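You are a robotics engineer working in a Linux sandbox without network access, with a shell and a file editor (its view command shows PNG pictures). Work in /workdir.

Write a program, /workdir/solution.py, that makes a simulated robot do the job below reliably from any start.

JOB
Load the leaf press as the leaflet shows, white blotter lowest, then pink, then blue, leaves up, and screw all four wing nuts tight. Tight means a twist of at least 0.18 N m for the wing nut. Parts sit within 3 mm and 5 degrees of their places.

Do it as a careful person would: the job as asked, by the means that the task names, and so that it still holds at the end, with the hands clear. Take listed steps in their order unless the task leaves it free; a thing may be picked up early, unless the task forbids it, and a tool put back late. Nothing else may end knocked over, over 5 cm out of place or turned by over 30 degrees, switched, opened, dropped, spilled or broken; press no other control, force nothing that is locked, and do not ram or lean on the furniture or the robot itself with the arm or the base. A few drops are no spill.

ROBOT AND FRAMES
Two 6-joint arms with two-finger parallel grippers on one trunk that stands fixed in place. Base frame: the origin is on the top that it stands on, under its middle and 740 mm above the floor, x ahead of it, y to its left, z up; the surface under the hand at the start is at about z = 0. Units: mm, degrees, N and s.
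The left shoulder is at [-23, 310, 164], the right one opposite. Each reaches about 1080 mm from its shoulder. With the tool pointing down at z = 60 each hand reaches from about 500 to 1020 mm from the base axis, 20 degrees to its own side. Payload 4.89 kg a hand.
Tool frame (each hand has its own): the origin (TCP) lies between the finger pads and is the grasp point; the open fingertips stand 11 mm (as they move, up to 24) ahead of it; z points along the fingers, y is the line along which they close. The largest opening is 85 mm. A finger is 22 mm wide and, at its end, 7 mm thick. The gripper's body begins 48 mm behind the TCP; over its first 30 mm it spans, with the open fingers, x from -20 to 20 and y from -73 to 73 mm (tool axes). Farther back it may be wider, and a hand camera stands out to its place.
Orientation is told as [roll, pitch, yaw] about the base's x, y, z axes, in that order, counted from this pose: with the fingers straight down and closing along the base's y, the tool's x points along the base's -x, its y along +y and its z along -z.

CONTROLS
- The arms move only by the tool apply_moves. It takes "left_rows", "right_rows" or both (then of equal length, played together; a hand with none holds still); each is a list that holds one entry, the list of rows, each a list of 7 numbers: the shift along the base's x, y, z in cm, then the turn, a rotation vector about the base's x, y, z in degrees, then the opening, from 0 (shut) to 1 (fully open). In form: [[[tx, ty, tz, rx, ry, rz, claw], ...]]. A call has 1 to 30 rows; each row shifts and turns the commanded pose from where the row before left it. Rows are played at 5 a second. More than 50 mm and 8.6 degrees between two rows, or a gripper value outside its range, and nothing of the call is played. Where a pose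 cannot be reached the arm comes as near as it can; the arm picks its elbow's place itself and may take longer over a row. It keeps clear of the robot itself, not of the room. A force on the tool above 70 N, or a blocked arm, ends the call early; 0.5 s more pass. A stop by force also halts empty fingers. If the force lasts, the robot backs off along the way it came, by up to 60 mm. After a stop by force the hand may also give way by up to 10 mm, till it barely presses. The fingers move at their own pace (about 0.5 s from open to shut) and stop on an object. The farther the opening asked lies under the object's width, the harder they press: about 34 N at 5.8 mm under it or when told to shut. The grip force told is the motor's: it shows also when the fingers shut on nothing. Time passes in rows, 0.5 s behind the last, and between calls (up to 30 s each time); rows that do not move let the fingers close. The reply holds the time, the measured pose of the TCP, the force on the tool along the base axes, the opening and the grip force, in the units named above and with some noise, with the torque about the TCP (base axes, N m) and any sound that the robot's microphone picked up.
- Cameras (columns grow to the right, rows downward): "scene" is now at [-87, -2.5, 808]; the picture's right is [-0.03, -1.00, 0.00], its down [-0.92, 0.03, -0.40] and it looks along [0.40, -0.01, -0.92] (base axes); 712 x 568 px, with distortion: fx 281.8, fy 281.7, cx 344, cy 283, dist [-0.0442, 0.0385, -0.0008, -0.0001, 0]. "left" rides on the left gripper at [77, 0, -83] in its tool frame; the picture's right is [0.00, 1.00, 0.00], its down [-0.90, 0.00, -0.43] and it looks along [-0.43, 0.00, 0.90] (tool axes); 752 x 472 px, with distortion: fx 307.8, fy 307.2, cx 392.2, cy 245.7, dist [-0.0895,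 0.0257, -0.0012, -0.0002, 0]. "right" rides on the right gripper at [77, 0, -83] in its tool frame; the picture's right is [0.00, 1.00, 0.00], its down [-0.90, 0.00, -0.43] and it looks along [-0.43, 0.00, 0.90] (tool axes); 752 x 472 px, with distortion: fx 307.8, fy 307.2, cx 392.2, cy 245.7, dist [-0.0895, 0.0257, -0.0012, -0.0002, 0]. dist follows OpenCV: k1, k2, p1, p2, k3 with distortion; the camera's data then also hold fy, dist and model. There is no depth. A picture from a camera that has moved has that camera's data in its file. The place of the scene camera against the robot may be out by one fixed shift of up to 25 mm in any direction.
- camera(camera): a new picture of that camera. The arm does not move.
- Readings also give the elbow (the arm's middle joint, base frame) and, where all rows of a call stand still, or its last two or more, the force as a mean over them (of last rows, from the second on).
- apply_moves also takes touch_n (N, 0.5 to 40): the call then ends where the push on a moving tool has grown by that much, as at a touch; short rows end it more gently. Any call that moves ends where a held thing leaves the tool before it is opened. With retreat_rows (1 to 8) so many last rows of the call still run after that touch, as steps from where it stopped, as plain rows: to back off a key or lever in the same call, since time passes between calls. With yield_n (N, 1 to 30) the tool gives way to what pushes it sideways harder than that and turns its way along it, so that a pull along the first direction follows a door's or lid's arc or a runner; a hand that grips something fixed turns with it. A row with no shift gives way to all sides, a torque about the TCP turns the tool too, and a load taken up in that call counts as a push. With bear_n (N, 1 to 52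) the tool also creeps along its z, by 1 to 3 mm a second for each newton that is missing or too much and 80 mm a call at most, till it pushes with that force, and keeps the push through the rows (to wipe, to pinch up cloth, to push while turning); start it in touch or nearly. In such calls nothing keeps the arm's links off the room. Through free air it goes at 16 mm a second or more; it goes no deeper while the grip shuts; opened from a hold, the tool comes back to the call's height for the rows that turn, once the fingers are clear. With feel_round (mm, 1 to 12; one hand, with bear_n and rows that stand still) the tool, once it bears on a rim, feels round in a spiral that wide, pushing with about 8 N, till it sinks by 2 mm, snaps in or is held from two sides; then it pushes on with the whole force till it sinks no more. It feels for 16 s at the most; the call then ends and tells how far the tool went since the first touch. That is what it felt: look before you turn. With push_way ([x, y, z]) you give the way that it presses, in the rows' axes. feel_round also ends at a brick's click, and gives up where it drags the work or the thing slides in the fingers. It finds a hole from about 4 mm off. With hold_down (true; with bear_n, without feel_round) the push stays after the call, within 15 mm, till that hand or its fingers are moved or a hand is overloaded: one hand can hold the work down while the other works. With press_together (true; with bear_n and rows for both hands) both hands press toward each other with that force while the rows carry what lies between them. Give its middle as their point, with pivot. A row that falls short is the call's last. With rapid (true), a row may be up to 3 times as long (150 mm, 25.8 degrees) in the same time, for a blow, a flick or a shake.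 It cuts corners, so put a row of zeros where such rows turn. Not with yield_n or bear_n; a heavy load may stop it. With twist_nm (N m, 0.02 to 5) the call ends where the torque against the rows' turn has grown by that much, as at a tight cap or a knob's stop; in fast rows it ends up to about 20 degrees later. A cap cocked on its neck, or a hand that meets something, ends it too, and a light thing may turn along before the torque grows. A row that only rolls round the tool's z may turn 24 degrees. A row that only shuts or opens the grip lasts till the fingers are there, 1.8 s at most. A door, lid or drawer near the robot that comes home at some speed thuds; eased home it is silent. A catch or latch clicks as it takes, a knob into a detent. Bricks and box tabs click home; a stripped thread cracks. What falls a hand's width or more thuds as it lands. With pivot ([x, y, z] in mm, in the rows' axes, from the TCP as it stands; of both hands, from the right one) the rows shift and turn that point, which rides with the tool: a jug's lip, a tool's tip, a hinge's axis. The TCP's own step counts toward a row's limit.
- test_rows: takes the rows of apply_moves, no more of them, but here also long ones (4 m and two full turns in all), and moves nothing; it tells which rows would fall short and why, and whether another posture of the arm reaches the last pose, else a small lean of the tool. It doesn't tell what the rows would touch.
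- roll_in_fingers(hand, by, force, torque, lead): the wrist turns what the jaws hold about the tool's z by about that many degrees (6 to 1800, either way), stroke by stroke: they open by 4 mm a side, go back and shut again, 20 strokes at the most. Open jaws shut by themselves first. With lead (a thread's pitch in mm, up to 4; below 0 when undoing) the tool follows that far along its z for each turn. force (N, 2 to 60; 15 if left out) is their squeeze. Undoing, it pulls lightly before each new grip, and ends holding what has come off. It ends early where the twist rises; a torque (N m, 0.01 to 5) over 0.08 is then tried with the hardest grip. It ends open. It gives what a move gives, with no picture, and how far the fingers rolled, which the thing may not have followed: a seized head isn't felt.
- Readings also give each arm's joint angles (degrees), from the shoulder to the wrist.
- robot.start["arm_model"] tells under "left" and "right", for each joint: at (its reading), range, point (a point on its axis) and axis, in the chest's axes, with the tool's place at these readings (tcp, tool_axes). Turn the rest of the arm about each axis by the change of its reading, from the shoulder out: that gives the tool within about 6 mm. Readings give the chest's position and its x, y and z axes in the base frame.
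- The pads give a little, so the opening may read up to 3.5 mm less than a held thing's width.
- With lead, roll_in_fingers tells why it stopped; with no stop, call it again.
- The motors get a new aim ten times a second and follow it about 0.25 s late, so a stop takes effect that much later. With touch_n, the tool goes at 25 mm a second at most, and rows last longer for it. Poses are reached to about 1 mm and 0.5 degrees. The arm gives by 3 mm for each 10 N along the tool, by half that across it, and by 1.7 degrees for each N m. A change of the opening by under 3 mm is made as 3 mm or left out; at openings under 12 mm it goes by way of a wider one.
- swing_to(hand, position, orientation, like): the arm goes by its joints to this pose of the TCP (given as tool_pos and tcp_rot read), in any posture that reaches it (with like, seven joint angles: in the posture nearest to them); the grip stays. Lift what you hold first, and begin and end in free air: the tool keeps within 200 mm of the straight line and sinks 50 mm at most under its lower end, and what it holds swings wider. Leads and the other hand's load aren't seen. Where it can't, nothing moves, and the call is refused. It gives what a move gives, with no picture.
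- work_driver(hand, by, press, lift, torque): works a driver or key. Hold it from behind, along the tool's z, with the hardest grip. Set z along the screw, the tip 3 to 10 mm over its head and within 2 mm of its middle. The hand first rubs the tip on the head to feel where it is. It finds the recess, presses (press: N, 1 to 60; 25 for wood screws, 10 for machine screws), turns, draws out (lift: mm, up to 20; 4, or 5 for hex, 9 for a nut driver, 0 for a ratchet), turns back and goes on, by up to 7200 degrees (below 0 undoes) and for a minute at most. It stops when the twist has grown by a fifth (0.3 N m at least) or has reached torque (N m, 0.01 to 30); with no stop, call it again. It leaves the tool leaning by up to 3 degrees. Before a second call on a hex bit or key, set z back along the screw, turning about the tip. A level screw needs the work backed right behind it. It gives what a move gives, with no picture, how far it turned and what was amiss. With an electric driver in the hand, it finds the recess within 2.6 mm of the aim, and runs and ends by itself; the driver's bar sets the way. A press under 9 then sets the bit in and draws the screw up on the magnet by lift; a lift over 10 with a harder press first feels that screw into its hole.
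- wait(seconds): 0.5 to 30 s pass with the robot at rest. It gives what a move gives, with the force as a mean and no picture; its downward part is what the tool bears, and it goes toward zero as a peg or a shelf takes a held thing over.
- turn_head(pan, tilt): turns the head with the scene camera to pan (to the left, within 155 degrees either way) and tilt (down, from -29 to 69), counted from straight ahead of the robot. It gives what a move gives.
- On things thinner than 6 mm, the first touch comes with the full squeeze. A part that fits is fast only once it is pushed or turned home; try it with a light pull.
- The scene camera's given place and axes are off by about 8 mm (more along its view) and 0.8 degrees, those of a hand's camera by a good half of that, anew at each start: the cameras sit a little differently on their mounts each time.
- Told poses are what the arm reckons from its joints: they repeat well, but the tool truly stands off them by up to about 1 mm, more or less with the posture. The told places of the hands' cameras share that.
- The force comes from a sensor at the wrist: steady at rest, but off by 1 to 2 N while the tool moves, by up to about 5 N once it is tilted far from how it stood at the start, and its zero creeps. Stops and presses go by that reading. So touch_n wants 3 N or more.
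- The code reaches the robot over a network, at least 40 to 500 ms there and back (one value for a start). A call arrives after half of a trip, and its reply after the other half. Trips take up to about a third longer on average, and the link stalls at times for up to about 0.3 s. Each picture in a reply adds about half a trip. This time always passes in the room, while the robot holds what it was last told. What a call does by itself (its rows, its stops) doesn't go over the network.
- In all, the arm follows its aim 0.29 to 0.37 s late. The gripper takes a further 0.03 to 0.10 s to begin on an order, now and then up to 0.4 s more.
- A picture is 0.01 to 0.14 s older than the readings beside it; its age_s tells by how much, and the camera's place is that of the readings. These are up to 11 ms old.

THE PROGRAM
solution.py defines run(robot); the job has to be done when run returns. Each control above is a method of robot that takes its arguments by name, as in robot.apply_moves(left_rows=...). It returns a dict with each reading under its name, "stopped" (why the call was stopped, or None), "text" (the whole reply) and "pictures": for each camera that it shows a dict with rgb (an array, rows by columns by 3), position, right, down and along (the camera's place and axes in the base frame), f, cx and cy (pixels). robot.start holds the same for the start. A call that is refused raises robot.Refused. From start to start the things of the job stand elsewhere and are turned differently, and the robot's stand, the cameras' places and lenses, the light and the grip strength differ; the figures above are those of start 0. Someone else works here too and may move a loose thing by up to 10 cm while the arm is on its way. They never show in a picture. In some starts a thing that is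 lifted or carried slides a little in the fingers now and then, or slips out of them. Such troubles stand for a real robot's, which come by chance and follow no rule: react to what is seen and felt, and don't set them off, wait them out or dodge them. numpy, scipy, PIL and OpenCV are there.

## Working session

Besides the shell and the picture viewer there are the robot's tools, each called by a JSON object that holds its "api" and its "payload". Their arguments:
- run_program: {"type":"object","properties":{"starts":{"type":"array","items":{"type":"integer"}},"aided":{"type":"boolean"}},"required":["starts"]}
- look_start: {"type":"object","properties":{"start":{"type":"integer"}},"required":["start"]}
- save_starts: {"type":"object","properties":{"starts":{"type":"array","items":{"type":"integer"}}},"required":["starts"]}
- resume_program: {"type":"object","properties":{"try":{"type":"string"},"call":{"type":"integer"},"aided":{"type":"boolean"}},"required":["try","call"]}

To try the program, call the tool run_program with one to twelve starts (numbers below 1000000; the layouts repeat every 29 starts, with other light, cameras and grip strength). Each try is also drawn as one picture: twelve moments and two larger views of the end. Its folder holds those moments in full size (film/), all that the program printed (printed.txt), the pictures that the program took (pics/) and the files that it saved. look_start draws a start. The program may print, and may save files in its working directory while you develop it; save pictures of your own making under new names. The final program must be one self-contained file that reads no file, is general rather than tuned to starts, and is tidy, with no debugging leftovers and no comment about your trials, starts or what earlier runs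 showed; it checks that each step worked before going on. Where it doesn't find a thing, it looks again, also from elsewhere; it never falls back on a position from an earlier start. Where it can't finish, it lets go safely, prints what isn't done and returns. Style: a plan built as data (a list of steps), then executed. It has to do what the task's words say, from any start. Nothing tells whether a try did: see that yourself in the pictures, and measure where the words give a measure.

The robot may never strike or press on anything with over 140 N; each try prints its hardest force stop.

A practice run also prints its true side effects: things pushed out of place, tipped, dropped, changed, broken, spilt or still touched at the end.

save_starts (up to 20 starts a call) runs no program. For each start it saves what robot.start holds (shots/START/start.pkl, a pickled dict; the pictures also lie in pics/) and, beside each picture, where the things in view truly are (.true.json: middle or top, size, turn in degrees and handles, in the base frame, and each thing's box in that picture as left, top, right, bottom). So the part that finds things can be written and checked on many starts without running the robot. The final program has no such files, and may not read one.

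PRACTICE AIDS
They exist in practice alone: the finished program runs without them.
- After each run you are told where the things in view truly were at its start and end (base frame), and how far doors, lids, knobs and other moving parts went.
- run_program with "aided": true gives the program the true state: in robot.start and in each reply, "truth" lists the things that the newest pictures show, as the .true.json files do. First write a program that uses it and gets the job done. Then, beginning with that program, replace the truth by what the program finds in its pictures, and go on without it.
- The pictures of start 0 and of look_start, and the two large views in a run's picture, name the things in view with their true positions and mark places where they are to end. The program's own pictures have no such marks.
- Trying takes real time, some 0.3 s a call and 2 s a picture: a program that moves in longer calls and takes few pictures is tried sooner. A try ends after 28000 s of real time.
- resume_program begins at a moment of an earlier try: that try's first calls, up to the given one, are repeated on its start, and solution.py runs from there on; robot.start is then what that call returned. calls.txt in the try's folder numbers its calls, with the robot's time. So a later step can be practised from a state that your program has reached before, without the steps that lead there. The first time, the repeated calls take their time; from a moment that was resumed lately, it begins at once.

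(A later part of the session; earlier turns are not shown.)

```bash
cd /workdir; cat src/10_arm.py src/30_parts.py
```

```text
# ------------------------------------------------------------------- kinematics and clearance

FULL_OPENING = 85.0
FINGER_WIDTH, FINGER_THICKNESS = 22.0, 7.5
CAMERA_BODY = (83.0, 0.0, -98.0)
GUARD, SAFE_GUARD = 10.0, 42.0      # the robot keeps a gap between its own links that lies between these
TRAVEL_FLOOR = 78.0     # nothing on the table stands this high
MAST = [((0, 0, 0), (0, 0, 25), 45 + 12), ((60, 8, 94), (-70, 8, 94), 16), ((60, -8, 94), (-70, -8, 94), 16),
        ((0, 0, 30), (0, 0, 90), 32), ((0, 0, 100), (-100, 0, 810), 18)]
LEAFLET_FOOT, LEAFLET_SLOPE, LEAFLET_TOP, BACK_WALL = 535.0, 0.45, 280.0, 715.0


def tip_reach(opening):
    """How far the fingertips stand ahead of the TCP; they swing on links of 57.5 mm."""
    return np.sqrt(57.5 ** 2 - (opening / 2 - 5.5) ** 2) - 33.0


def fingertips(opening):
    """Tool-frame points on the ends of the fingers."""
    return np.array([(x, sign * (opening / 2 + y), tip_reach(opening)) for sign in (-1, 1)
                     for x in np.linspace(-0.5, 0.5, 4) * FINGER_WIDTH for y in (0, FINGER_THICKNESS)])


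def hand_balls(opening):
    """Balls (tool-frame middle, radius) that cover the gripper and its camera."""
    tip, side = tip_reach(opening), opening / 2
    balls = [((0, 0, z), 39) for z in (-200, -170, -140, -112)]
    balls += [((0, y, -68), 21) for y in (-52, -26, 0, 26, 52)]
    balls += [(CAMERA_BODY, 21), ((55, 0, -108), 12), ((-44, 0, -96), 19), ((-44, 0, -116), 19)]
    for sign, x in itertools.product((-1, 1), (-1, 1)):
        balls += [((7.2 * x, sign * (side + 3.8), tip - back), 3.8) for back in (3.8, 10, 17)]
        balls += [((4 * x, sign * (side + 7), tip - 9), 3.8)]
        balls += [((5 * x, sign * (side + 7), tip - back), 7) for back in (19, 30, 41)]
        balls += [((7 * x, sign * (side + 18), tip - 54), 13)]
    return np.array([middle for middle, _ in balls], float), np.array([radius for _, radius in balls], float)


class Arm:
    """One arm: its latest readings, its kinematics and the shape of its links.

    Joint vectors hold the six joints that move: pan, shoulder, elbow and three at the wrist.
    """
    MOVING = [0, 1, 3, 4, 5, 6]

    def __init__(self, name, start):
        model = start["arm_model"][name]
        point, axis = np.array(model["point"], float), np.array(model["axis"], float)
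        self.name = name
        self.side = np.sign(axis[0, 2])
        self.root = point[0] + start["chest position"]
        self.limits = np.array(model["range"], float)[self.MOVING]
        across = self.side * axis[1]
        self.shoulder_out = (point[1] - point[0]) @ across
        self.wrist_out = (point[5] - point[0]) @ across
        self.upper, self.fore = (np.linalg.norm(np.cross(point[j] - point[i], across)) for i, j in ((1, 3), (3, 4)))
        self.knuckle = abs((point[6] - point[5]) @ axis[5])
        self.hand = abs((model["tcp"] - point[5]) @ axis[6])
        self.eye = np.eye(4)        # the camera's true pose in its told one
        self.grey = None            # the table's tint in this camera
        self.calibrated = False
        self.read(start)
        self.asked = self.opening
        self.held = None
        self.parking = None

    def read(self, reply):
        def told(key):
            return np.array(reply[f"{self.name}_{key}"], float)
        self.pose = shift(*told("tool_pos")) @ FINGERS_DOWN
        self.pose[:3, :3] = Rotation.from_euler("xyz", told("tcp_rot"), degrees=True).as_matrix() @ self.pose[:3, :3]
        self.joints = told("joint angles")[self.MOVING]
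        self.force, self.torque = told("wrist_force"), told("wrist_torque")
        self.opening, self.squeeze = float(told("grip_width")), float(told("grip_force"))

    def load(self):
        """Tool-frame points of what the hand holds."""
        return None if self.held is None else self.held.outline()

    def has_lost(self):
        """Whether the fingers have closed farther than what they held would let them."""
        return self.held is not None and self.opening < self.held.width - 2.5

    def chain(self, joints):
        """Tool poses and link capsules (start, end, radius) for joint vectors (n, 6)."""
        pan, lift, elbow, pitch, swing, roll = np.radians(np.atleast_2d(joints)).T[..., None]
        ahead = np.cos(self.side * pan) * X + np.sin(self.side * pan) * Y
        out = self.side * np.cross(Z, ahead)

        def ray(angle):
            return np.sin(angle) * ahead + np.cos(angle) * Z
        root = self.root + 0 * ahead
        bend = root + self.upper * ray(lift)
        wrist = bend + self.fore * ray(lift + elbow)
        knuckle = ray(lift + elbow - pitch + np.pi / 2)
        neck = wrist + self.wrist_out * out + self.knuckle * knuckle
        z = np.cos(swing) * out + np.sin(swing) * ray(lift + elbow - pitch + np.pi)
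        x = -np.cos(roll) * knuckle - np.sin(self.side * roll) * np.cross(z, knuckle)
        poses = np.tile(np.eye(4), (len(z), 1, 1))
        poses[:, :3] = np.stack([x, np.cross(z, x), z, neck + self.hand * z], -1)
        shoulder = root + self.shoulder_out * out
        links = [(root * (1, 1, 0), root * (1, 1, 0) + 30 * Z, 75), (root - 100 * Z, root + 20 * Z, 60),
                 (root + 38 * out, root + 158 * out, 60), (shoulder, shoulder + 400 * ray(lift), 50),
                 (bend + 27 * out, bend + 147 * out, 55), (bend + 7 * out, wrist + 7 * out, 38),
                 (wrist - 13 * out, wrist + 127 * out, 48), (neck - 110 * knuckle, neck + 10 * knuckle, 46),
                 (neck - 20 * z, neck + 130 * z, 40)]
        return poses, links

    def solve(self, pose):
        """The joints that give a tool pose, in the elbow-up posture, or None."""
        x, z = pose[:3, 0], pose[:3, 2]
        neck = pose[:3, 3] - self.hand * z - self.root
        radius = np.hypot(neck[0], neck[1])
        if radius < self.wrist_out + 10:
            return None
        bearing = np.arctan2(neck[1], neck[0]) - self.side * np.arcsin(self.wrist_out / radius)
        ahead = np.array([np.cos(bearing), np.sin(bearing), 0])
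        swing = np.arccos(np.clip(self.side * (z[1] * ahead[0] - z[0] * ahead[1]), -1, 1))
        slope = np.arctan2(-z[2], z @ ahead)
        knuckle = np.sin(slope) * ahead + np.cos(slope) * Z
        wrist = neck - self.knuckle * knuckle
        joints = self.fold(self.side * bearing, wrist @ ahead, wrist[2], slope, swing,
                           self.side * np.arctan2(np.cross(x, knuckle) @ z, -x @ knuckle))
        joints[0] = wrap(joints[0])
        inside = np.all((joints > self.limits[:, 0] + 2) & (joints < self.limits[:, 1] - 2))
        return joints if inside and joints[2] > 10 and 12 < joints[4] < 168 else None

    def fold(self, pan, reach, height, slope, swing, roll):
        """Joints from the wrist's place in the arm's plane and the hand's angles (in radians)."""
        cosine = np.clip((reach ** 2 + height ** 2 - self.upper ** 2 - self.fore ** 2)
                         / (2 * self.upper * self.fore), -1, 1)
        elbow = np.arccos(cosine)
        lift = np.arctan2(reach, height) - np.arctan2(self.fore * np.sin(elbow), self.upper + self.fore * cosine)
        return np.degrees(np.stack([pan, lift, elbow, lift + elbow + np.pi / 2 - slope, swing, roll], -1))

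    def to_course(self, joints):
        """Coordinates in which a straight line is a level arc round the arm's foot."""
        pan, lift, elbow, pitch, swing, roll = np.radians(joints)
        slope = lift + elbow - pitch + np.pi / 2
        reach = self.upper * np.sin(lift) + self.fore * np.sin(lift + elbow)
        return np.array([pan, reach, self.chain(joints)[0][0, 2, 3], slope, swing, roll])

    def from_course(self, course):
        pan, reach, height, slope, swing, roll = np.transpose(course)
        height = height - self.root[2] + self.hand * np.sin(swing) * np.sin(slope) - self.knuckle * np.cos(slope)
        return self.fold(pan, reach, height, slope, swing, roll)

    def balls(self, joints, opening):
        """Balls that cover all that moves: middles (n, m, 3), radii, and the link of each."""
        poses, links = self.chain(joints)
        middles, radii, owners = [], [], []
        for index, count in ((2, 3), (3, 8), (4, 3), (5, 9), (6, 4), (7, 4), (8, 2)):
            start, end, radius = links[index]
            for share in np.linspace(0, 1 if index < 8 else 0.3, count):
                middles.append(start + share * (end - start))
                radii.append(radius)
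                owners.append(index)
        points, sizes = hand_balls(opening)
        hand = np.einsum("nij,mj->nmi", poses[:, :3, :3], points) + poses[:, None, :3, 3]
        return (np.concatenate([np.stack(middles, 1), hand], 1), np.concatenate([radii, sizes]),
                np.array(owners + [9] * len(sizes)), poses, links)

    def capsules(self, joints):
        """The whole arm at one joint vector as an obstacle: starts, ends, radii."""
        poses, links = self.chain(joints)
        parts = [(start[0], end[0], radius) for start, end, radius in links]
        parts += [(*apply(poses[0], ends), radius) for ends, radius in (
            ([(0, -55, -68), (0, 55, -68)], 22), ([(0, -50, -60), (0, -47, 5)], 14),
            ([(0, 50, -60), (0, 47, 5)], 14), ([(-45, 0, -105), CAMERA_BODY], 21))]
        return [np.array(column, float) for column in zip(*parts)]

    def clearance(self, joints, opening, other, boxes=(), load=None, guard=GUARD):
        """Free room, at each joint vector, towards the robot itself and towards the room.

        other: the other arm's capsules, if it counts.  load: tool-frame points of what the hand holds.
        """
        middles, radii, owners, poses, links = self.balls(joints, opening)
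        if load is not None:
            carried = np.einsum("nij,mj->nmi", poses[:, :3, :3], load) + poses[:, None, :3, 3]
            middles = np.concatenate([middles, carried], 1)
            radii = np.concatenate([radii, np.zeros(len(load))])
            owners = np.concatenate([owners, np.full(len(load), 9)])
        coarse = (radii > 3.9) | (radii == 0)
        outer = coarse & (owners >= 6)

        def room_to(chosen, starts, ends, sizes):
            return (segment_distance(middles[:, chosen], starts, ends) - sizes - radii[chosen, None]).min((1, 2))
        starts, ends = (np.stack([link[i] for link in links[:4]], 1) for i in (0, 1))
        own = np.minimum.reduce([
            room_to(outer, starts, ends, np.array([link[2] for link in links[:4]])) - guard,
            room_to(coarse, *other) - guard if other else np.full(len(poses), 1e3),
            room_to(coarse, *(np.array(column, float) for column in zip(*MAST))) - max(5, guard - 20)])
        behind = (LEAFLET_FOOT + LEAFLET_SLOPE * middles[..., 2] - middles[..., 0]) / np.hypot(1, LEAFLET_SLOPE)
        before = np.minimum(np.maximum(behind, middles[..., 2] - LEAFLET_TOP), BACK_WALL - middles[..., 0])
        own = np.minimum(own, (before - radii).min(1))
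        low = owners >= 5
        free = np.minimum(middles[:, low, 2], box_distance(middles[:, low], boxes)) - radii[low]
        return own, free, radii[low]


# --------------------------------------------------------------------------------- the parts
# A part's frame lies in the middle of its underside, z up; it is gripped along its y.

BASE_TOP, STOP_TOP, STUD_TOP = 14.0, 47.0, 68.0
STUDS = [(50.0, 33.0), (-50.0, -33.0), (50.0, -33.0), (-50.0, 33.0)]
STOP_HOLES = [(86.0, 0.0), (-86.0, 0.0)]
BOARD_TOP, RISER_TOP, HOLDER_TOP = 6.0, 14.0, 20.0
BOSS_TOP, WING_THICKNESS, PITCH = 9.4, 2.7, 1.0     # of a wing nut


@dataclass(frozen=True)
class Colour:
    """A stretch of hues (log red/green, log blue/green) and of log brightness, against the table's."""
    first: tuple
    last: tuple
    spread: float
    light: tuple
    shaded: "Colour" = None

    def likeness(self, tint):
        first, along = np.array(self.first), np.subtract(self.last, self.first)
        offset = tint[..., :2] - first
        offset -= np.clip(offset @ along / (along @ along), 0, 1)[..., None] * along
        offset[..., 1] /= np.hypot(1, 0.03 * np.exp(-tint[..., 1] - tint[..., 2]) / self.spread)   # dim blue is unsure
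        off_light = tint[..., 2] - np.clip(tint[..., 2], *self.light)
        likeness = 1 / (1 + ((offset ** 2).sum(-1) / self.spread ** 2 + (off_light / 0.2) ** 2) ** 2)
        return likeness if self.shaded is None else np.maximum(likeness, self.shaded.likeness(tint))


PINE = Colour((0.12, -0.14), (0.21, -0.33), 0.055, (-0.45, 1.2))
KRAFT = Colour((0.24, -0.26), (0.30, -0.38), 0.06, (-0.6, 0.7))
WALNUT = Colour((0.17, -0.05), (0.42, -0.36), 0.075, (-2.0, -0.2), Colour((0.25, -0.3), (0.35, -0.45), 0.08, (-2.0, -1.0)))
BRASS = Colour((0.15, -0.52), (0.32, -1.5), 0.2, (-1.8, 1.2))
WHITE = Colour((0.0, 0.0), (0.05, -0.03), 0.07, (0.1, 1.3))
PINK = Colour((0.24, 0.08), (0.36, 0.02), 0.09, (-0.4, 1.0))
BLUE = Colour((-0.18, 0.16), (-0.26, 0.24), 0.08, (0.0, 1.0))
GREEN = Colour((-0.28, -0.22), (-0.48, -0.38), 0.10, (-1.2, 0.4))
STEEL = Colour((-0.04, -0.02), (0.10, 0.10), 0.10, (-0.5, 1.3), Colour((-0.05, -0.15), (0.10, 0.10), 0.10, (-1.6, -0.5)))
FELT = Colour((-0.14, 0.13), (-0.20, 0.26), 0.08, (-1.5, -0.1))
TABLE = Colour((-0.04, -0.04), (0.02, 0.03), 0.07, (-0.8, 0.3))


def circle(radius, z, count=24, middle=(0, 0)):
    angles = np.arange(count) * 2 * np.pi / count
    return np.stack([middle[0] + radius * np.cos(angles), middle[1] + radius * np.sin(angles),
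                     np.full(count, float(z))], 1)


def corners(size):
    return np.array(list(itertools.product((-0.5, 0.5), (-0.5, 0.5), (0, 1)))) * size


def rim(length, width, z, spacing):
    """Edge samples (point, outward direction, whether the part's colour lies inside) of a rectangle."""
    samples = []
    for out, side, across, along in ((X, Y, length, width), (Y, X, width, length)):
        count = int(np.clip(along / spacing, 10, 36))
        for sign, place in itertools.product((-1, 1), np.linspace(2 - along / 2, along / 2 - 2, count)):
            samples.append([*(sign * across / 2 * out + place * side + z * Z), *(sign * out), 1])
    return samples


def ring(radius, z, middle=(0, 0), hole=False, count=14, coloured=1):
    """Edge samples of a disc or of a hole."""
    return [[*point, *((-1 if hole else 1) * out), coloured]
            for point, out in zip(circle(radius, z, count, middle), circle(1, 0, count))]


@dataclass(frozen=True)
class Grip:
    """A way to pinch a part: at a point of it, along one of its axes."""
    point: tuple
    width: float
    dip: float              # how far under the point the fingertips should reach
    least: float            # and how far they must
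    axis: tuple = (0, 1, 0)
    cost: float = 0.0
    level: bool = False     # the fingers close on a level line, however the part is turned
    slants: tuple = (0, 0.4)    # between which the sine of the axis's slope must lie
    spare: float = 11.0     # how much wider the fingers are as they come
    corners: bool = False   # down on the floor, only the corners of leaning pads get a hold
    rough: bool = False     # it only serves to bring a stray part to a clear spot


@dataclass(eq=False)
class Kind:
    """A sort of part: its size, its looks, the ways in which it can lie and be gripped."""
    name: str
    size: tuple
    colour: Colour
    grips: list = field(default_factory=list)
    edges: list = field(default_factory=list)       # samples on its top; without them its outline is used
    marks: list = field(default_factory=list)       # samples on its top that add to its outline
    pieces: list = None                             # convex pieces, as corner points
    rests: list = None                              # attitude on a level support, and period of its yaw
    support: float = RISER_TOP                      # the height on which it is laid out
    wobble: float = 1.0                             # how far off its attitude it tends to lie
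    drop: float = 3.0                               # how far over its seat it may be let go
    pinch: float = 5.0                              # how far under its width the fingers are told to go
    rims: tuple = (STUD_TOP,)                       # the heights on which it may catch on its way to its seat
    slack: float = 3.0                              # how far over its seat it may seem to be when it is there
    rocks: float = 0.0                              # the tilt from which it rocks upright by itself
    open_below: bool = False                        # its outline has no lower end
    sunk: float = 0.0                               # how much of it may be hidden while it stands

    def __post_init__(self):
        self.edges, self.marks = (np.array(samples, float).reshape(-1, 7) for samples in (self.edges, self.marks))
        self.pieces = self.pieces or [corners(self.size)]
        self.rests = self.rests or [(np.eye(4), 180)]
        self.middle = shift(z=self.size[2] / 2)
        self.round = self.rests[0][1] == 0
        self.large = self.size[0] > 50

    def points(self):
        return np.concatenate(self.pieces)

    def bearings(self):
        """Closely spaced points on which it may rest."""
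        if not self.large:
            return self.points()
        x, y = (np.linspace(-side / 2, side / 2, int(side / 5) + 2) for side in self.size[:2])
        return np.array(list(itertools.product(x, y, [0])))

    def lodgings(self, levels):
        """How it may be found (rest, height): as it is laid out, or in any rest on one of the levels."""
        rests = range(len(self.rests))
        laid_out = {(rest, self.support) for rest in rests[:1 if self.sunk else None]}
        return sorted(laid_out | set(itertools.product(rests, levels)))

    def stagings(self, pose):
        """The attitudes in which it can be set down, from this pose.  Let go half raised, it rocks into its rest."""
        attitudes = [attitude for attitude, _ in self.rests[1 if self.sunk else 0:2]]
        if self.large:
            roll = np.degrees(np.arctan2(pose[2, 1], pose[2, 2]))
            spin = X * (roll if abs(roll) < 36 else 52 * np.sign(roll))
        else:
            spin = -Y * np.sign(pose[2, 0]) * np.clip(tilt_of(pose) - 76, 0, self.rocks)
        edge = np.sign(np.cross(spin, Z)) * self.size / 2
        return [attitudes[0] @ shift(*edge) @ turn(spin) @ shift(*-edge), *attitudes[1:]]

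    def settled(self, pose):
        """How it comes to lie when it is let go in this pose."""
        if tilt_of(pose) > 60:
            return pose
        lowest = min(self.points(), key=lambda point: apply(pose, point)[2])
        return flat(*apply(pose, lowest), yaw_of(pose)) @ shift(*-lowest[:2])

    def variants(self, pose):
        """Poses that are easily taken for this one: a nut on its side may have rolled on one wing or tipped on both."""
        if not self.rocks or tilt_of(pose) < 45:
            return [pose]
        heading = flat(*(pose @ self.middle)[:3, 3], np.degrees(np.arctan2(pose[1, 2], pose[0, 2])))
        return [pose] + [heading @ turn(Y * tip) @ turn(Z * roll) @ inverse(self.middle)
                         for tip, roll in ((90, 0), (90, 18), (90, -18), (119, 0))]

    def look(self, pose):
        """The kind as it shows in this pose, unless it is held."""
        if self.large and tilt_of(pose) > 10:
            return replace(self, edges=[])
        if not self.sunk or tilt_of(pose) > 45:
            return self
        return replace(self, pieces=[np.maximum(piece, (-99, -99, self.sunk)) for piece in self.pieces], open_below=True)


def face_grips(places, edge, thickness, dip):
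    """Grips on the faces of a flat part that stands on one of its long sides."""
    return [Grip((x, y, thickness / 2), thickness, dip, 1.0, (0, 0, 1), 60 + abs(x), True, (0, 0.84), 24.0, rough=True)
            for x in places for y in (edge, -edge)]


def sheet(name, thickness, colour):
    dip, places = max(thickness / 2 + 1.5, 8 - thickness / 2), (0, 28, -28, 58, -58)
    grips = [Grip((x, 0, thickness / 2), 58.0, dip, 0.3, cost=2 * abs(x)) for x in places]
    grips += [replace(grip, cost=grip.cost / 2, level=True, slants=(0.04, 0.62), rough=True) for grip in grips]
    return Kind(name, (161.0, 58.0, thickness), colour, grips + face_grips(places, 22, thickness, 6),
                rim(161.0, 58.0, thickness, 4), pinch=3.0, drop=8.0, rims=(STUD_TOP, STOP_TOP))


def on_side(angle, middle, height):
    """The attitude of a part that has fallen over towards x, with its middle at a height."""
    return shift(z=height) @ turn(angle * Y) @ shift(z=-middle)


def drum(*rings):
    return np.concatenate([circle(radius, z) for radius, z in rings])


def wing(sign):
    outline = [(5.0, 2.3), (11.1, 4.1), (16.0, 10.2), (16.0, 16.2), (12.9, 18.3), (8.6, 16.4), (5.0, 9.7)]
    return np.array([(x, sign * y, z) for y, z in outline for x in (-WING_THICKNESS / 2, WING_THICKNESS / 2)])


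BASE = Kind("press base", (204.0, 104.0, BASE_TOP), PINE, support=0.0, wobble=0.3, edges=(
    rim(204.0, 103.4, BASE_TOP, 5)
    + [s for hole in STOP_HOLES for s in ring(4.47, BASE_TOP, hole, hole=True)]
    + [s for stud in STUDS for s in ring(1.95, STUD_TOP + 0.3, stud, count=10, coloured=0)]))
WHITE_BLOTTER = sheet("white blotter", 3.0, WHITE)
PINK_BLOTTER = sheet("pink blotter", 3.0, PINK)
BLUE_BLOTTER = sheet("blue blotter", 3.0, BLUE)
CARD = sheet("drying card", 4.0, KRAFT)
PLATE = sheet("pressing plate", 9.0, GREEN)
BATTEN = Kind("clamp batten", (92.0, 22.0, 12.0), WALNUT,
              [Grip((x, 0, 6.0), 22.0, 4.5, -1.5, cost=2 * abs(x)) for x in (0, 26, -26)]
              + face_grips((0, 26, -26), 6, 12.0, 4),
              rim(91.6, 21.6, 12.0, 3) + [s for x in (-33, 33) for s in ring(3.9, 12.0, (x, 0), hole=True)],
              support=BOARD_TOP / 2, wobble=6.0)
WASHER = Kind("washer", (18.0, 18.0, 2.0), STEEL, [Grip((0, 0, 1.0), 18.0, 5.0, -1.0, level=True, corners=True)],
              ring(9.05, 2.0, count=40) + ring(3.25, 2.0, hole=True, count=18),
              pieces=[drum((9, 0), (9, 2))], rests=[(np.eye(4), 0)], drop=6.0)
STOP = Kind("end stop", (8.0, 8.0, 44.0), WALNUT,
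            [Grip((0, 0, z), 8.0, 8.0, 1.5, cost=35 - z, level=True, rough=z < 35) for z in (35, 22, 9)],
            support=7.0, wobble=2.0, drop=0.0, sunk=14.0, rims=(BASE_TOP,), slack=5.0,
            pieces=[drum((3, 0), (4, 1), (4, 43), (3, 44))], rests=[(np.eye(4), 0), (on_side(90, 22, 4), 180)])
NUT = Kind("wing nut", (13.0, 32.0, 18.2), BRASS,
           [Grip((0, 0, 13.2), 32.0, 6.0, 0.0, level=True),
            Grip((0, 0, 8.7), 17.4, 5.0, -0.2, axis=(0, 0, 1), cost=25)],
           support=BOARD_TOP / 2, wobble=8.0, slack=2.5, rocks=28.0, marks=ring(2.9, BOSS_TOP, hole=True, count=24),
           pieces=[drum((6.7, 0), (5.35, BOSS_TOP)), wing(1), wing(-1)],
           rests=[(np.eye(4), 180), (on_side(90, 9.1, 6.5), 360), (on_side(119, 9.1, 5.9), 360)])
```

```bash
cd /workdir; cat src/55_planner.py src/50_bench.py
```

```text
# ------------------------------------------------------------------------ choosing the grasps

LEANS = (0, 10, -10, 18, -18, 25, -25, 32, -32, 40, -40, 50, -50, 58, -58)
RELEASE_OPENING = 8.0   # by which the fingers open to let go
CLEAR_OF_WINGS = 43.0   # the opening with which the fingers pass round a nut


@dataclass
class Hold:
    """One hand's way of taking a part from where it lies."""
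    arm: Arm
    grip: Grip
    spin: float
    lean: float
    tool: np.ndarray = None     # the tool's pose in the part's frame, as it takes the part
    carrying: np.ndarray = None     # and once the fingers have closed
    width: float = 0.0
    grounded: bool = False      # the fingertips have to go right down to the floor
    cost: float = 0.0
    room: float = None          # what the arm's lack of room adds to the cost, once that is known

    @property
    def opening(self):
        return self.width + self.grip.spare


@dataclass
class Move:
    """Taking a part to a seat in the press or, on its way there, to a clear spot."""
    hold: Hold
    target: np.ndarray          # the part's pose; a seat's is in the press's frame
    stops: int                  # how often it is yet to be set down on the table, this time included


def centred(pose, grip):
    """A part's pose in the tool once the fingers have closed on it: in their middle, and square to them."""
    axis, point = pose[:3, :3] @ grip.axis, apply(pose, grip.point)
    if grip.level and not grip.axis[2]:
        axis = pose[:3, 2]
        aligned = axis if grip.slants[0] else unit(axis * (1, 0, 1))
    else:
        aligned = unit(axis * (0, 1, 0))
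    spin = unit(np.cross(axis, aligned)) * np.degrees(np.arccos(min(axis @ aligned, 1)))
    return shift(*point * (1, 0, 1)) @ turn(spin) @ shift(*-point) @ pose


def leaning_cost(pose):
    lean = 180 - tilt_of(pose)
    return np.inf if lean > 63 else 0.4 * lean + lean ** 2 / 100


class Planner:
    def __init__(self, rig, bench):
        self.rig, self.bench = rig, bench
        self.refused = []       # tool poses that an arm turned out not to manage
        self.chance = np.random.default_rng(0)

    def room_cost(self, arm, poses, opening, boxes, guard=GUARD):
        """How awkward it is to lower a hand to each of these poses; infinite if it cannot be done."""
        if any(other is arm and max(np.divide(gap(pose, poses[0]), (25, 14))) < 1 for other, pose in self.refused):
            return np.inf
        joints = []
        for pose in poses:
            for raised in (pose, shift(z=25) @ pose, shift(z=25) @ self.rig.lifted(arm, pose, opening)):
                joints.append(arm.solve(raised))
                if joints[-1] is None:
                    return np.inf
        joints = np.array(joints)
        if np.abs(np.diff(joints[:, 5])).max() > 180:
            return np.inf
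        own, free, radii = arm.clearance(joints, opening, None, boxes, guard=guard)
        spare = (free - 0.15 * (radii - 3.8)).min(0)
        if own.min() < 0 or spare.min() < -0.1:
            return np.inf
        own = min(own.min(), self.rig.best_parking(arm, joints, opening, guard)[1])
        if own < 0:
            return np.inf
        return (2 * max(0, 50 - guard - own) + 0.4 * max(0, 10 - spare[radii > 7].min()) ** 2
                + max(0, 35 - joints[:, 2].min()) + max(0, np.abs(joints[:, 5]).max() - 150))

    def shaped(self, part, hold, boxes, lenience=0.0):
        """The hold worked out for where the part lies, or None if the fingers cannot get at it so."""
        grip, point = hold.grip, apply(part.pose, hold.grip.point)
        if part.kind.round or hold.spin == 0:
            closing = (part.pose @ turn(Z * hold.spin))[:3, :3] @ grip.axis
        else:
            closing = -part.pose[:3, :3] @ grip.axis
        slant, width = abs(closing[2]), grip.width
        if not grip.slants[0] <= slant <= grip.slants[1] or grip.axis[2] and point[2] < part.middle()[2] - 3:
            return None
        if grip.level:
            closing = unit(closing * (1, 1, 0))
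            point = point - slant * width / 2 * Z * (not part.kind.round and not grip.axis[2])
            width = width * np.sqrt(1 - slant ** 2) + part.kind.size[2] * slant if grip.slants[0] else width
        down = unit(closing[2] * closing - Z)
        pose = np.eye(4)
        pose[:3, :3] = np.stack([np.cross(closing, down), closing, down], 1) @ turn(Y * hold.lean)[:3, :3]
        sine, cosine = abs(np.sin(np.radians(hold.lean))), np.cos(np.radians(hold.lean))
        tips = np.concatenate([fingertips(width + more) for more in np.linspace(0, grip.spare, 3)])
        dip = grip.dip
        for _ in range(3):
            inset = np.clip(0.55 * dip / sine, 0, FINGER_WIDTH / 2) if sine else FINGER_WIDTH / 2
            inset = 0.6 if grip.corners and dip < 4 else inset
            depth = (dip - inset * sine) / cosine
            on_pad = np.sign(pose[2, 0]) * (inset - FINGER_WIDTH / 2) * X + (tip_reach(width) - depth) * Z
            pose[:3, 3] = point - pose[:3, :3] @ on_pad
            points = apply(pose, tips)
            too_low = (self.bench.floor(points, boxes) + 0.5 - points[:, 2]).max()
            if too_low < 0.05:
                break
            dip -= too_low
        if too_low > 0.3 or depth < grip.least - lenience or grip.corners and dip < 4 and not 12 < abs(hold.lean) < 45:
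            return None
        cost = (grip.cost + 8 * (grip.dip - dip) + leaning_cost(pose) + abs(hold.lean) * part.kind.size[0] / 80
                + 60 * slant + 12 * (hold.arm.parking is not None))
        return replace(hold, tool=inverse(part.pose) @ pose, carrying=inverse(centred(inverse(pose) @ part.pose, grip)),
                       width=width, cost=cost, room=None, grounded=dip < 3)

    def holds(self, part, boxes, leans=LEANS):
        """Every way in which fingers can take a part."""
        spins = np.arange(0, 360, 30) + self.chance.uniform(0, 30) * part.strayed if part.kind.round else (0, 180)
        found = [self.shaped(part, Hold(*choice), boxes)
                 for choice in itertools.product(self.rig.arms, part.kind.grips, spins, leans)]
        return list(filter(None, found))

    def room_to_take(self, part, hold, boxes):
        if hold.room is None:
            hold.room = self.room_cost(hold.arm, [part.pose @ hold.tool], hold.opening, boxes)
        return hold.room

    def release(self, width, pose, boxes):
        """How far over its place a part has to be let go, so that the fingertips stay clear."""
        points = apply(pose, np.concatenate([fingertips(width), fingertips(width + RELEASE_OPENING)]))
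        return max(0.0, (self.bench.floor(points, boxes) + 0.3 - points[:, 2]).max())

    def placing_cost(self, kind, hold, target, stops, boxes):
        pose = target @ hold.carrying
        drop = self.release(hold.width, pose, boxes)
        if drop > max(kind.drop, 3.5 * bool(stops)) or kind is NUT and not stops and tilt_of(pose) < 164:
            return np.inf
        return 3 * drop + self.room_cost(hold.arm, [shift(z=drop) @ pose], hold.width + RELEASE_OPENING, boxes, SAFE_GUARD)

    def best_move(self, part, holds, targets, stops, boxes):
        """The cheapest pair of a hold and a target; the targets differ only in their yaw."""
        best, least = None, np.inf
        frame = np.eye(4) if stops else self.bench.press.pose
        holds = [hold for hold in holds if stops or not hold.grip.rough]
        costs = [hold.cost + leaning_cost(targets[0] @ hold.carrying) for hold in holds]
        for fixed, hold in sorted(zip(costs, holds), key=lambda entry: entry[0]):
            for target in targets:
                if fixed >= least - 5 or fixed + self.room_to_take(part, hold, boxes) >= least - 5:
                    break
                cost = fixed + hold.room + self.placing_cost(part.kind, hold, frame @ target, stops, boxes)
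                if cost < least:
                    best, least = Move(hold, target, stops), cost
        return best

    def next_move(self, part, seats, most=2, holds=None, boxes=None):
        """The move to one of the seats or else the first move of a way there, with at most so many stops."""
        kind = part.kind
        boxes = boxes or self.bench.boxes(part)
        holds = holds or self.holds(part, boxes, LEANS[:1] if kind is NUT and not most else LEANS)
        holds = [hold for hold in holds if part.strayed or not hold.grip.rough]
        move = self.best_move(part, holds, seats, 0, boxes)
        if move or not most:
            return move
        near = (part.middle() + self.bench.press.middle()) / 2
        spots = self.bench.clear_spots(kind, near, part)
        for stops in range(1, most + 1):
            for attitude, spot in itertools.product(kind.stagings(part.pose)[:stops], spots):
                targets = [pose @ attitude for pose in spot]
                for _ in range(3):
                    move = targets and self.best_move(part, holds, targets, stops, boxes)
                    if not move:
                        break
                    if self.next_move(Part(kind, kind.settled(move.target)), seats, stops - 1, boxes=boxes):
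                        return move
                    targets = [target for target in targets if gap(target, move.target)[1] > 45]
        return None

    def clear_ways(self, part, boxes):
        """Level shifts along which a part can slide freely, with its pose after each; the most room at the end first."""
        bench, points = self.bench, apply(part.pose, part.kind.bearings())
        limits = np.maximum(bench.floor(points, boxes), points[:, 2].min()) + 2
        lying = flat(*part.pose[:3, 3], yaw_of(part.pose)) if part.kind.large else part.pose
        upright = [(shift(z=-middle[2, 3]) @ middle, size) for middle, size in boxes]
        found = []
        for heading, whim in zip(circle(10.0, 0, 16), self.chance.normal(0, 4, 16)):
            for way in itertools.takewhile(lambda way: np.all(bench.floor(points + way, boxes) < limits),
                                           np.outer(range(1, 13), heading)):
                ends = apply(shift(*way) @ lying, part.kind.bearings())
                floor = bench.floor(ends, boxes)
                room = min(box_distance(ends * (1, 1, 0), upright).min(), 40) - 2 * np.ptp(floor)
                if np.linalg.norm(way) > 25 and 60 < ends[:, 0].min() and ends[:, 0].max() < LEAFLET_FOOT - 30:
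                    pose = shift(*way[:2], (floor - ends[:, 2]).max()) @ lying
                    found.append((room - 0.1 * np.linalg.norm(way) + whim, way, pose))
        return [entry[1:] for entry in sorted(found, key=lambda entry: -entry[0])]

    def drag(self, part, seats):
        """For a part that no fingers get round: a hand, its pose on the part, and the shift that frees the part."""
        boxes = self.bench.boxes(part)
        if part.kind.large:
            tops = apply(part.pose, np.outer((0, 0.25, -0.25), X) * part.kind.size + part.kind.size[2] * Z)
        else:
            top = np.append(part.middle()[:2], apply(part.pose, part.kind.points())[:, 2].max())
            tops = [top, *(top + circle(5.0, 0, 6))]
        starts = [(arm, shift(*top) @ pointing(yaw_of(part.pose) + yaw, lean) @ shift(z=-tip_reach(0)), abs(lean) + 20 * bool(rank))
                  for (rank, top), arm, yaw, lean in itertools.product(
                      enumerate(tops), self.rig.arms, range(0, 360, 45), (0, 15, -15))]
        costs = [more + self.room_cost(arm, [shift(z=4) @ pose], 0, boxes) for arm, pose, more in starts]
        starts = [starts[index][:2] for index in np.argsort(costs)[:8] if costs[index] < np.inf]
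        fallback = None
        for way, end in self.clear_ways(part, boxes)[:30:3] if starts else []:
            drags = ((arm, pose, way) for arm, pose in starts if self.room_cost(
                arm, [shift(z=4) @ step for step in straight(pose, shift(*way) @ pose, 20)], 0, boxes) < np.inf)
            drag = next(drags, None)
            if drag and self.next_move(Part(part.kind, end), seats, 1, boxes=boxes):
                return drag
            fallback = fallback or drag
        return fallback

    def stroke(self, nut, most):
        """The hand, its pose over the flats of the wings, and the angle for the next stroke at a nut on its stud."""
        x, y, z = nut.pose[:3, 3]
        height = max(z + BOSS_TOP, STUD_TOP) + 2 + tip_reach(WING_THICKNESS)
        starts = [self.bench.press.pose @ shift(x, y, height) @ pointing(yaw_of(nut.pose) + more) for more in (90, 270)]
        boxes = self.bench.boxes(nut)
        arms = sorted(self.rig.arms, key=lambda arm: arm.parking is not None)
        for guard, angle, arm in itertools.product((SAFE_GUARD, GUARD), (most, most * 2 / 3, most / 3), arms):
            costs = [self.room_cost(arm, [start, *rolled(start, angle, 30)], CLEAR_OF_WINGS, boxes, guard)
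                     for start in starts]
            if min(costs) < np.inf:
                return arm, starts[np.argmin(costs)], angle
        self.refused.clear()
        raise Trouble("no hand has room to turn the wing nut")

# ---------------------------------------------------------------- what is known of the table

@dataclass(eq=False)
class Part:
    kind: Kind
    pose: np.ndarray        # in the base frame; in the tool's while a hand holds it
    width: float = 0.0      # between the fingers that hold it
    origin: object = None   # the tool's pose when it took the part
    strayed: bool = False   # it no longer lies as it was laid out

    def outline(self):
        return apply(self.pose, np.concatenate([corners(np.multiply(self.kind.size, (share, 1, 1)))
                                                for share in (1, 0.5, 0)]))

    def moved(self, frame):
        return Part(self.kind, frame @ self.pose)

    def middle(self):
        return (self.pose @ self.kind.middle)[:3, 3]

    def box(self, margin=0.0):
        return self.pose @ self.kind.middle, np.add(self.kind.size, 2 * margin)

    def stands(self):
        """Boxes round the ribs, pin or holder on which the part is laid out."""
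        x, y, z = self.pose[:3, 3]
        if self.kind is STOP:
            return [(shift(x, y, HOLDER_TOP / 2), (50, 50, HOLDER_TOP))]
        places = [] if self.kind.support != RISER_TOP else (-48, 48) if self.kind.large else (0,)
        size = (11, 41, RISER_TOP) if self.kind.large else (9, 9, RISER_TOP)
        return [(flat(x, y, RISER_TOP / 2 - 1, yaw_of(self.pose)) @ shift(x=place), size) for place in places]


class Bench:
    """The parts that were found, those that are built in, and a map of the table under them."""
    CELL = 3.0

    def __init__(self):
        self.press = None
        self.loose = []
        self.built = []         # their poses are in the press's frame
        self.stands = []
        self.missed = {}        # where a part of a kind was last seen before it went missing
        self.cells = plane_grid((250, 0), (330, 870), self.CELL, BOARD_TOP / 2)
        self.sums = np.full((3, *self.cells.shape[:2]), 1e-6)      # felt, bare table, weight
        self.boards = np.zeros(self.cells.shape[:2])

    def stack(self, without=None):
        return [part.moved(self.press.pose) for part in self.built if part is not without]

    def built_at(self, kind, place):
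        return next((part for part in self.built
                     if part.kind is kind and np.linalg.norm(part.pose[:2, 3] - place) < 5), None)

    def of_kind(self, kind):
        return [part for part in self.loose if part.kind is kind]

    def at_hand(self, kind):
        """The loose parts of a kind: first the strays, then the nearest to the press."""
        return sorted(self.of_kind(kind), key=lambda part: (not part.strayed, gap(part.pose, self.press.pose)[0]))

    def count(self, kind):
        return sum(part.kind is kind for part in self.loose + self.built)

    def lose(self, part):
        """Strike off a part that is not where it was."""
        self.loose = [other for other in self.loose if other is not part]
        self.missed[part.kind] = part.middle() * (1, 1, 0) + (0, 0, 10)

    def boxes(self, without=None):
        """Everything that a hand has to keep clear of."""
        return ([part.box(1.0) for part in self.loose if part is not without] + self.stands
                + [part.box() for part in [self.press, *self.stack(without)]]
                + [(self.press.pose @ shift(x, y, STUD_TOP / 2), (6, 6, STUD_TOP)) for x, y in STUDS])

    def levels(self, place, reach):
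        """The heights on which something dropped near a place may have come to lie."""
        levels = [BOARD_TOP / 2]
        for middle, size in self.boxes():
            top = middle[2, 3] + size[2] / 2
            if min(size[:2]) > 20 and box_distance(place, [(middle, size)]) < reach and top > min(levels) + 6:
                levels += [top] if all(abs(top - level) > 6 for level in levels) else []
        return levels

    def admits(self, part):
        """Whether a part that seems to be seen can be there; only one that has strayed may lie on others."""
        solid = [self.press, *self.stack()]
        for other in self.loose + solid:
            if overlap(part.kind, part.pose, other.kind, other.pose):
                distance, degrees = gap(part.pose, nearest_half_turn(other.pose, part.pose))
                distinct = other.kind.large and (distance > 12 or degrees > 10)
                if not part.strayed or other.kind is part.kind and not distinct:
                    return False
        core = apply(part.pose @ part.kind.middle, corners(np.maximum(np.subtract(part.kind.size, 8), 0) * (1, 1, 0)))
        covers = [(middle, size - (6, 6, 0)) for middle, size in (other.box() for other in solid if other.kind.large)]
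        buried = (self.floor(core, covers) - core[:, 2]).max() > 6
        return not part.strayed or abs(self.hover(part)) < 11 and not buried

    def hover(self, part):
        """How far a part seems to be over the floor or the stand that it is most likely to rest on."""
        points, support = apply(part.pose, part.kind.bearings()), part.kind.support
        lowest = points[:, 2].min()
        below = [box for box in self.boxes() if box[0][2, 3] < lowest]
        return min([(points[:, 2] - self.floor(points, below)).min()] + [lowest - support] * (support > BOARD_TOP), key=abs)

    def chart(self, picture):
        """Add what a picture shows of the felt boards and of the bare table; near views count most."""
        weight = picture.shows(self.cells) * (300 / np.linalg.norm(self.cells - picture.pose[:3, 3], axis=-1)) ** 6
        tints = picture.tint(picture.colours(picture.project(self.cells)))
        self.sums += weight * np.stack([FELT.likeness(tints), TABLE.likeness(tints), np.ones_like(weight)])
        felt = ndimage.binary_opening(self.sums[0] > np.maximum(self.sums[1], 0.25 * self.sums[2]), np.ones((2, 2)))
        felt &= np.linalg.norm(self.cells, axis=-1) > 75
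        patches, count = ndimage.label(ndimage.binary_dilation(felt, iterations=3))
        boards = np.zeros(felt.shape, np.uint8)
        for patch in range(1, count + 1):
            cells = np.argwhere(felt & (patches == patch))[:, ::-1]
            if len(cells) > 400:
                cv2.fillConvexPoly(boards, cv2.convexHull(np.int32(cells)), 1)
        self.boards = BOARD_TOP * boards

    def cell(self, points):
        """The row and the column of the map at each point."""
        cell = np.rint((points[..., 1::-1] - self.cells[0, 0, 1::-1]) / self.CELL).astype(int)
        return tuple(np.moveaxis(np.clip(cell, 0, np.array(self.boards.shape) - 1), -1, 0))

    def floor(self, points, boxes):
        """The height of whatever lies under each point."""
        heights = self.boards[self.cell(points)]
        for middle, size in boxes:
            if np.abs(middle[:2, 3] - points[0, :2]).max() < max(size) + 100:
                level = np.column_stack([points[:, :2], np.full(len(points), middle[2, 3])])
                under = np.all(np.abs((level - middle[:3, 3]) @ middle[:3, :3]) < np.add(size, 1.0) / 2, axis=1)
                heights[under] = np.maximum(heights[under], middle[2, 3] + np.abs(middle[2, :3]) @ size / 2)
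        return heights

    def clear_spots(self, kind, near, without=None):
        """For some spots of the bare table, the nearest to a point first, the level poses that leave room for a part."""
        boxes = self.boxes(without)
        sideways = [middle[1, 3] for middle, _ in boxes]
        x, y = self.cells[..., 0], self.cells[..., 1]
        bare = ndimage.median_filter(self.sums[1] / self.sums[2], 3) > 0.35
        bare &= (x > 60) & (x < LEAFLET_FOOT - 30) & (y > min(sideways) - 40) & (y < max(sideways) + 40)
        bare &= box_distance(self.cells, [(shift(z=BOARD_TOP / 2 - m[2, 3]) @ m, size) for m, size in boxes]) > 5
        radius = (kind.size[1] if kind.large else max(kind.size)) / 2 + 22
        room = ndimage.distance_transform_edt(bare & (self.boards == 0)) * self.CELL - radius
        places, yaws = self.cells[room > 0][::3] * (1, 1, 0), np.arange(0, 360, 30)
        ends = circle((kind.size[0] - kind.size[1]) / 2 * kind.large, 0, len(yaws))
        rooms = np.minimum(*(room[self.cell(places[:, None] + sign * ends)] for sign in (1, -1)))
        spots = []
        for index in np.argsort(np.linalg.norm(places - near, axis=1) - 4 * np.clip(rooms, 0, 20).mean(1)):
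            if rooms[index].max() > 0 and all(np.linalg.norm(places[index] - other[0][:3, 3]) > 70 for other in spots):
                spots.append([flat(*places[index], yaw) for yaw in yaws[rooms[index] > 0]])
        return spots[:6]
```

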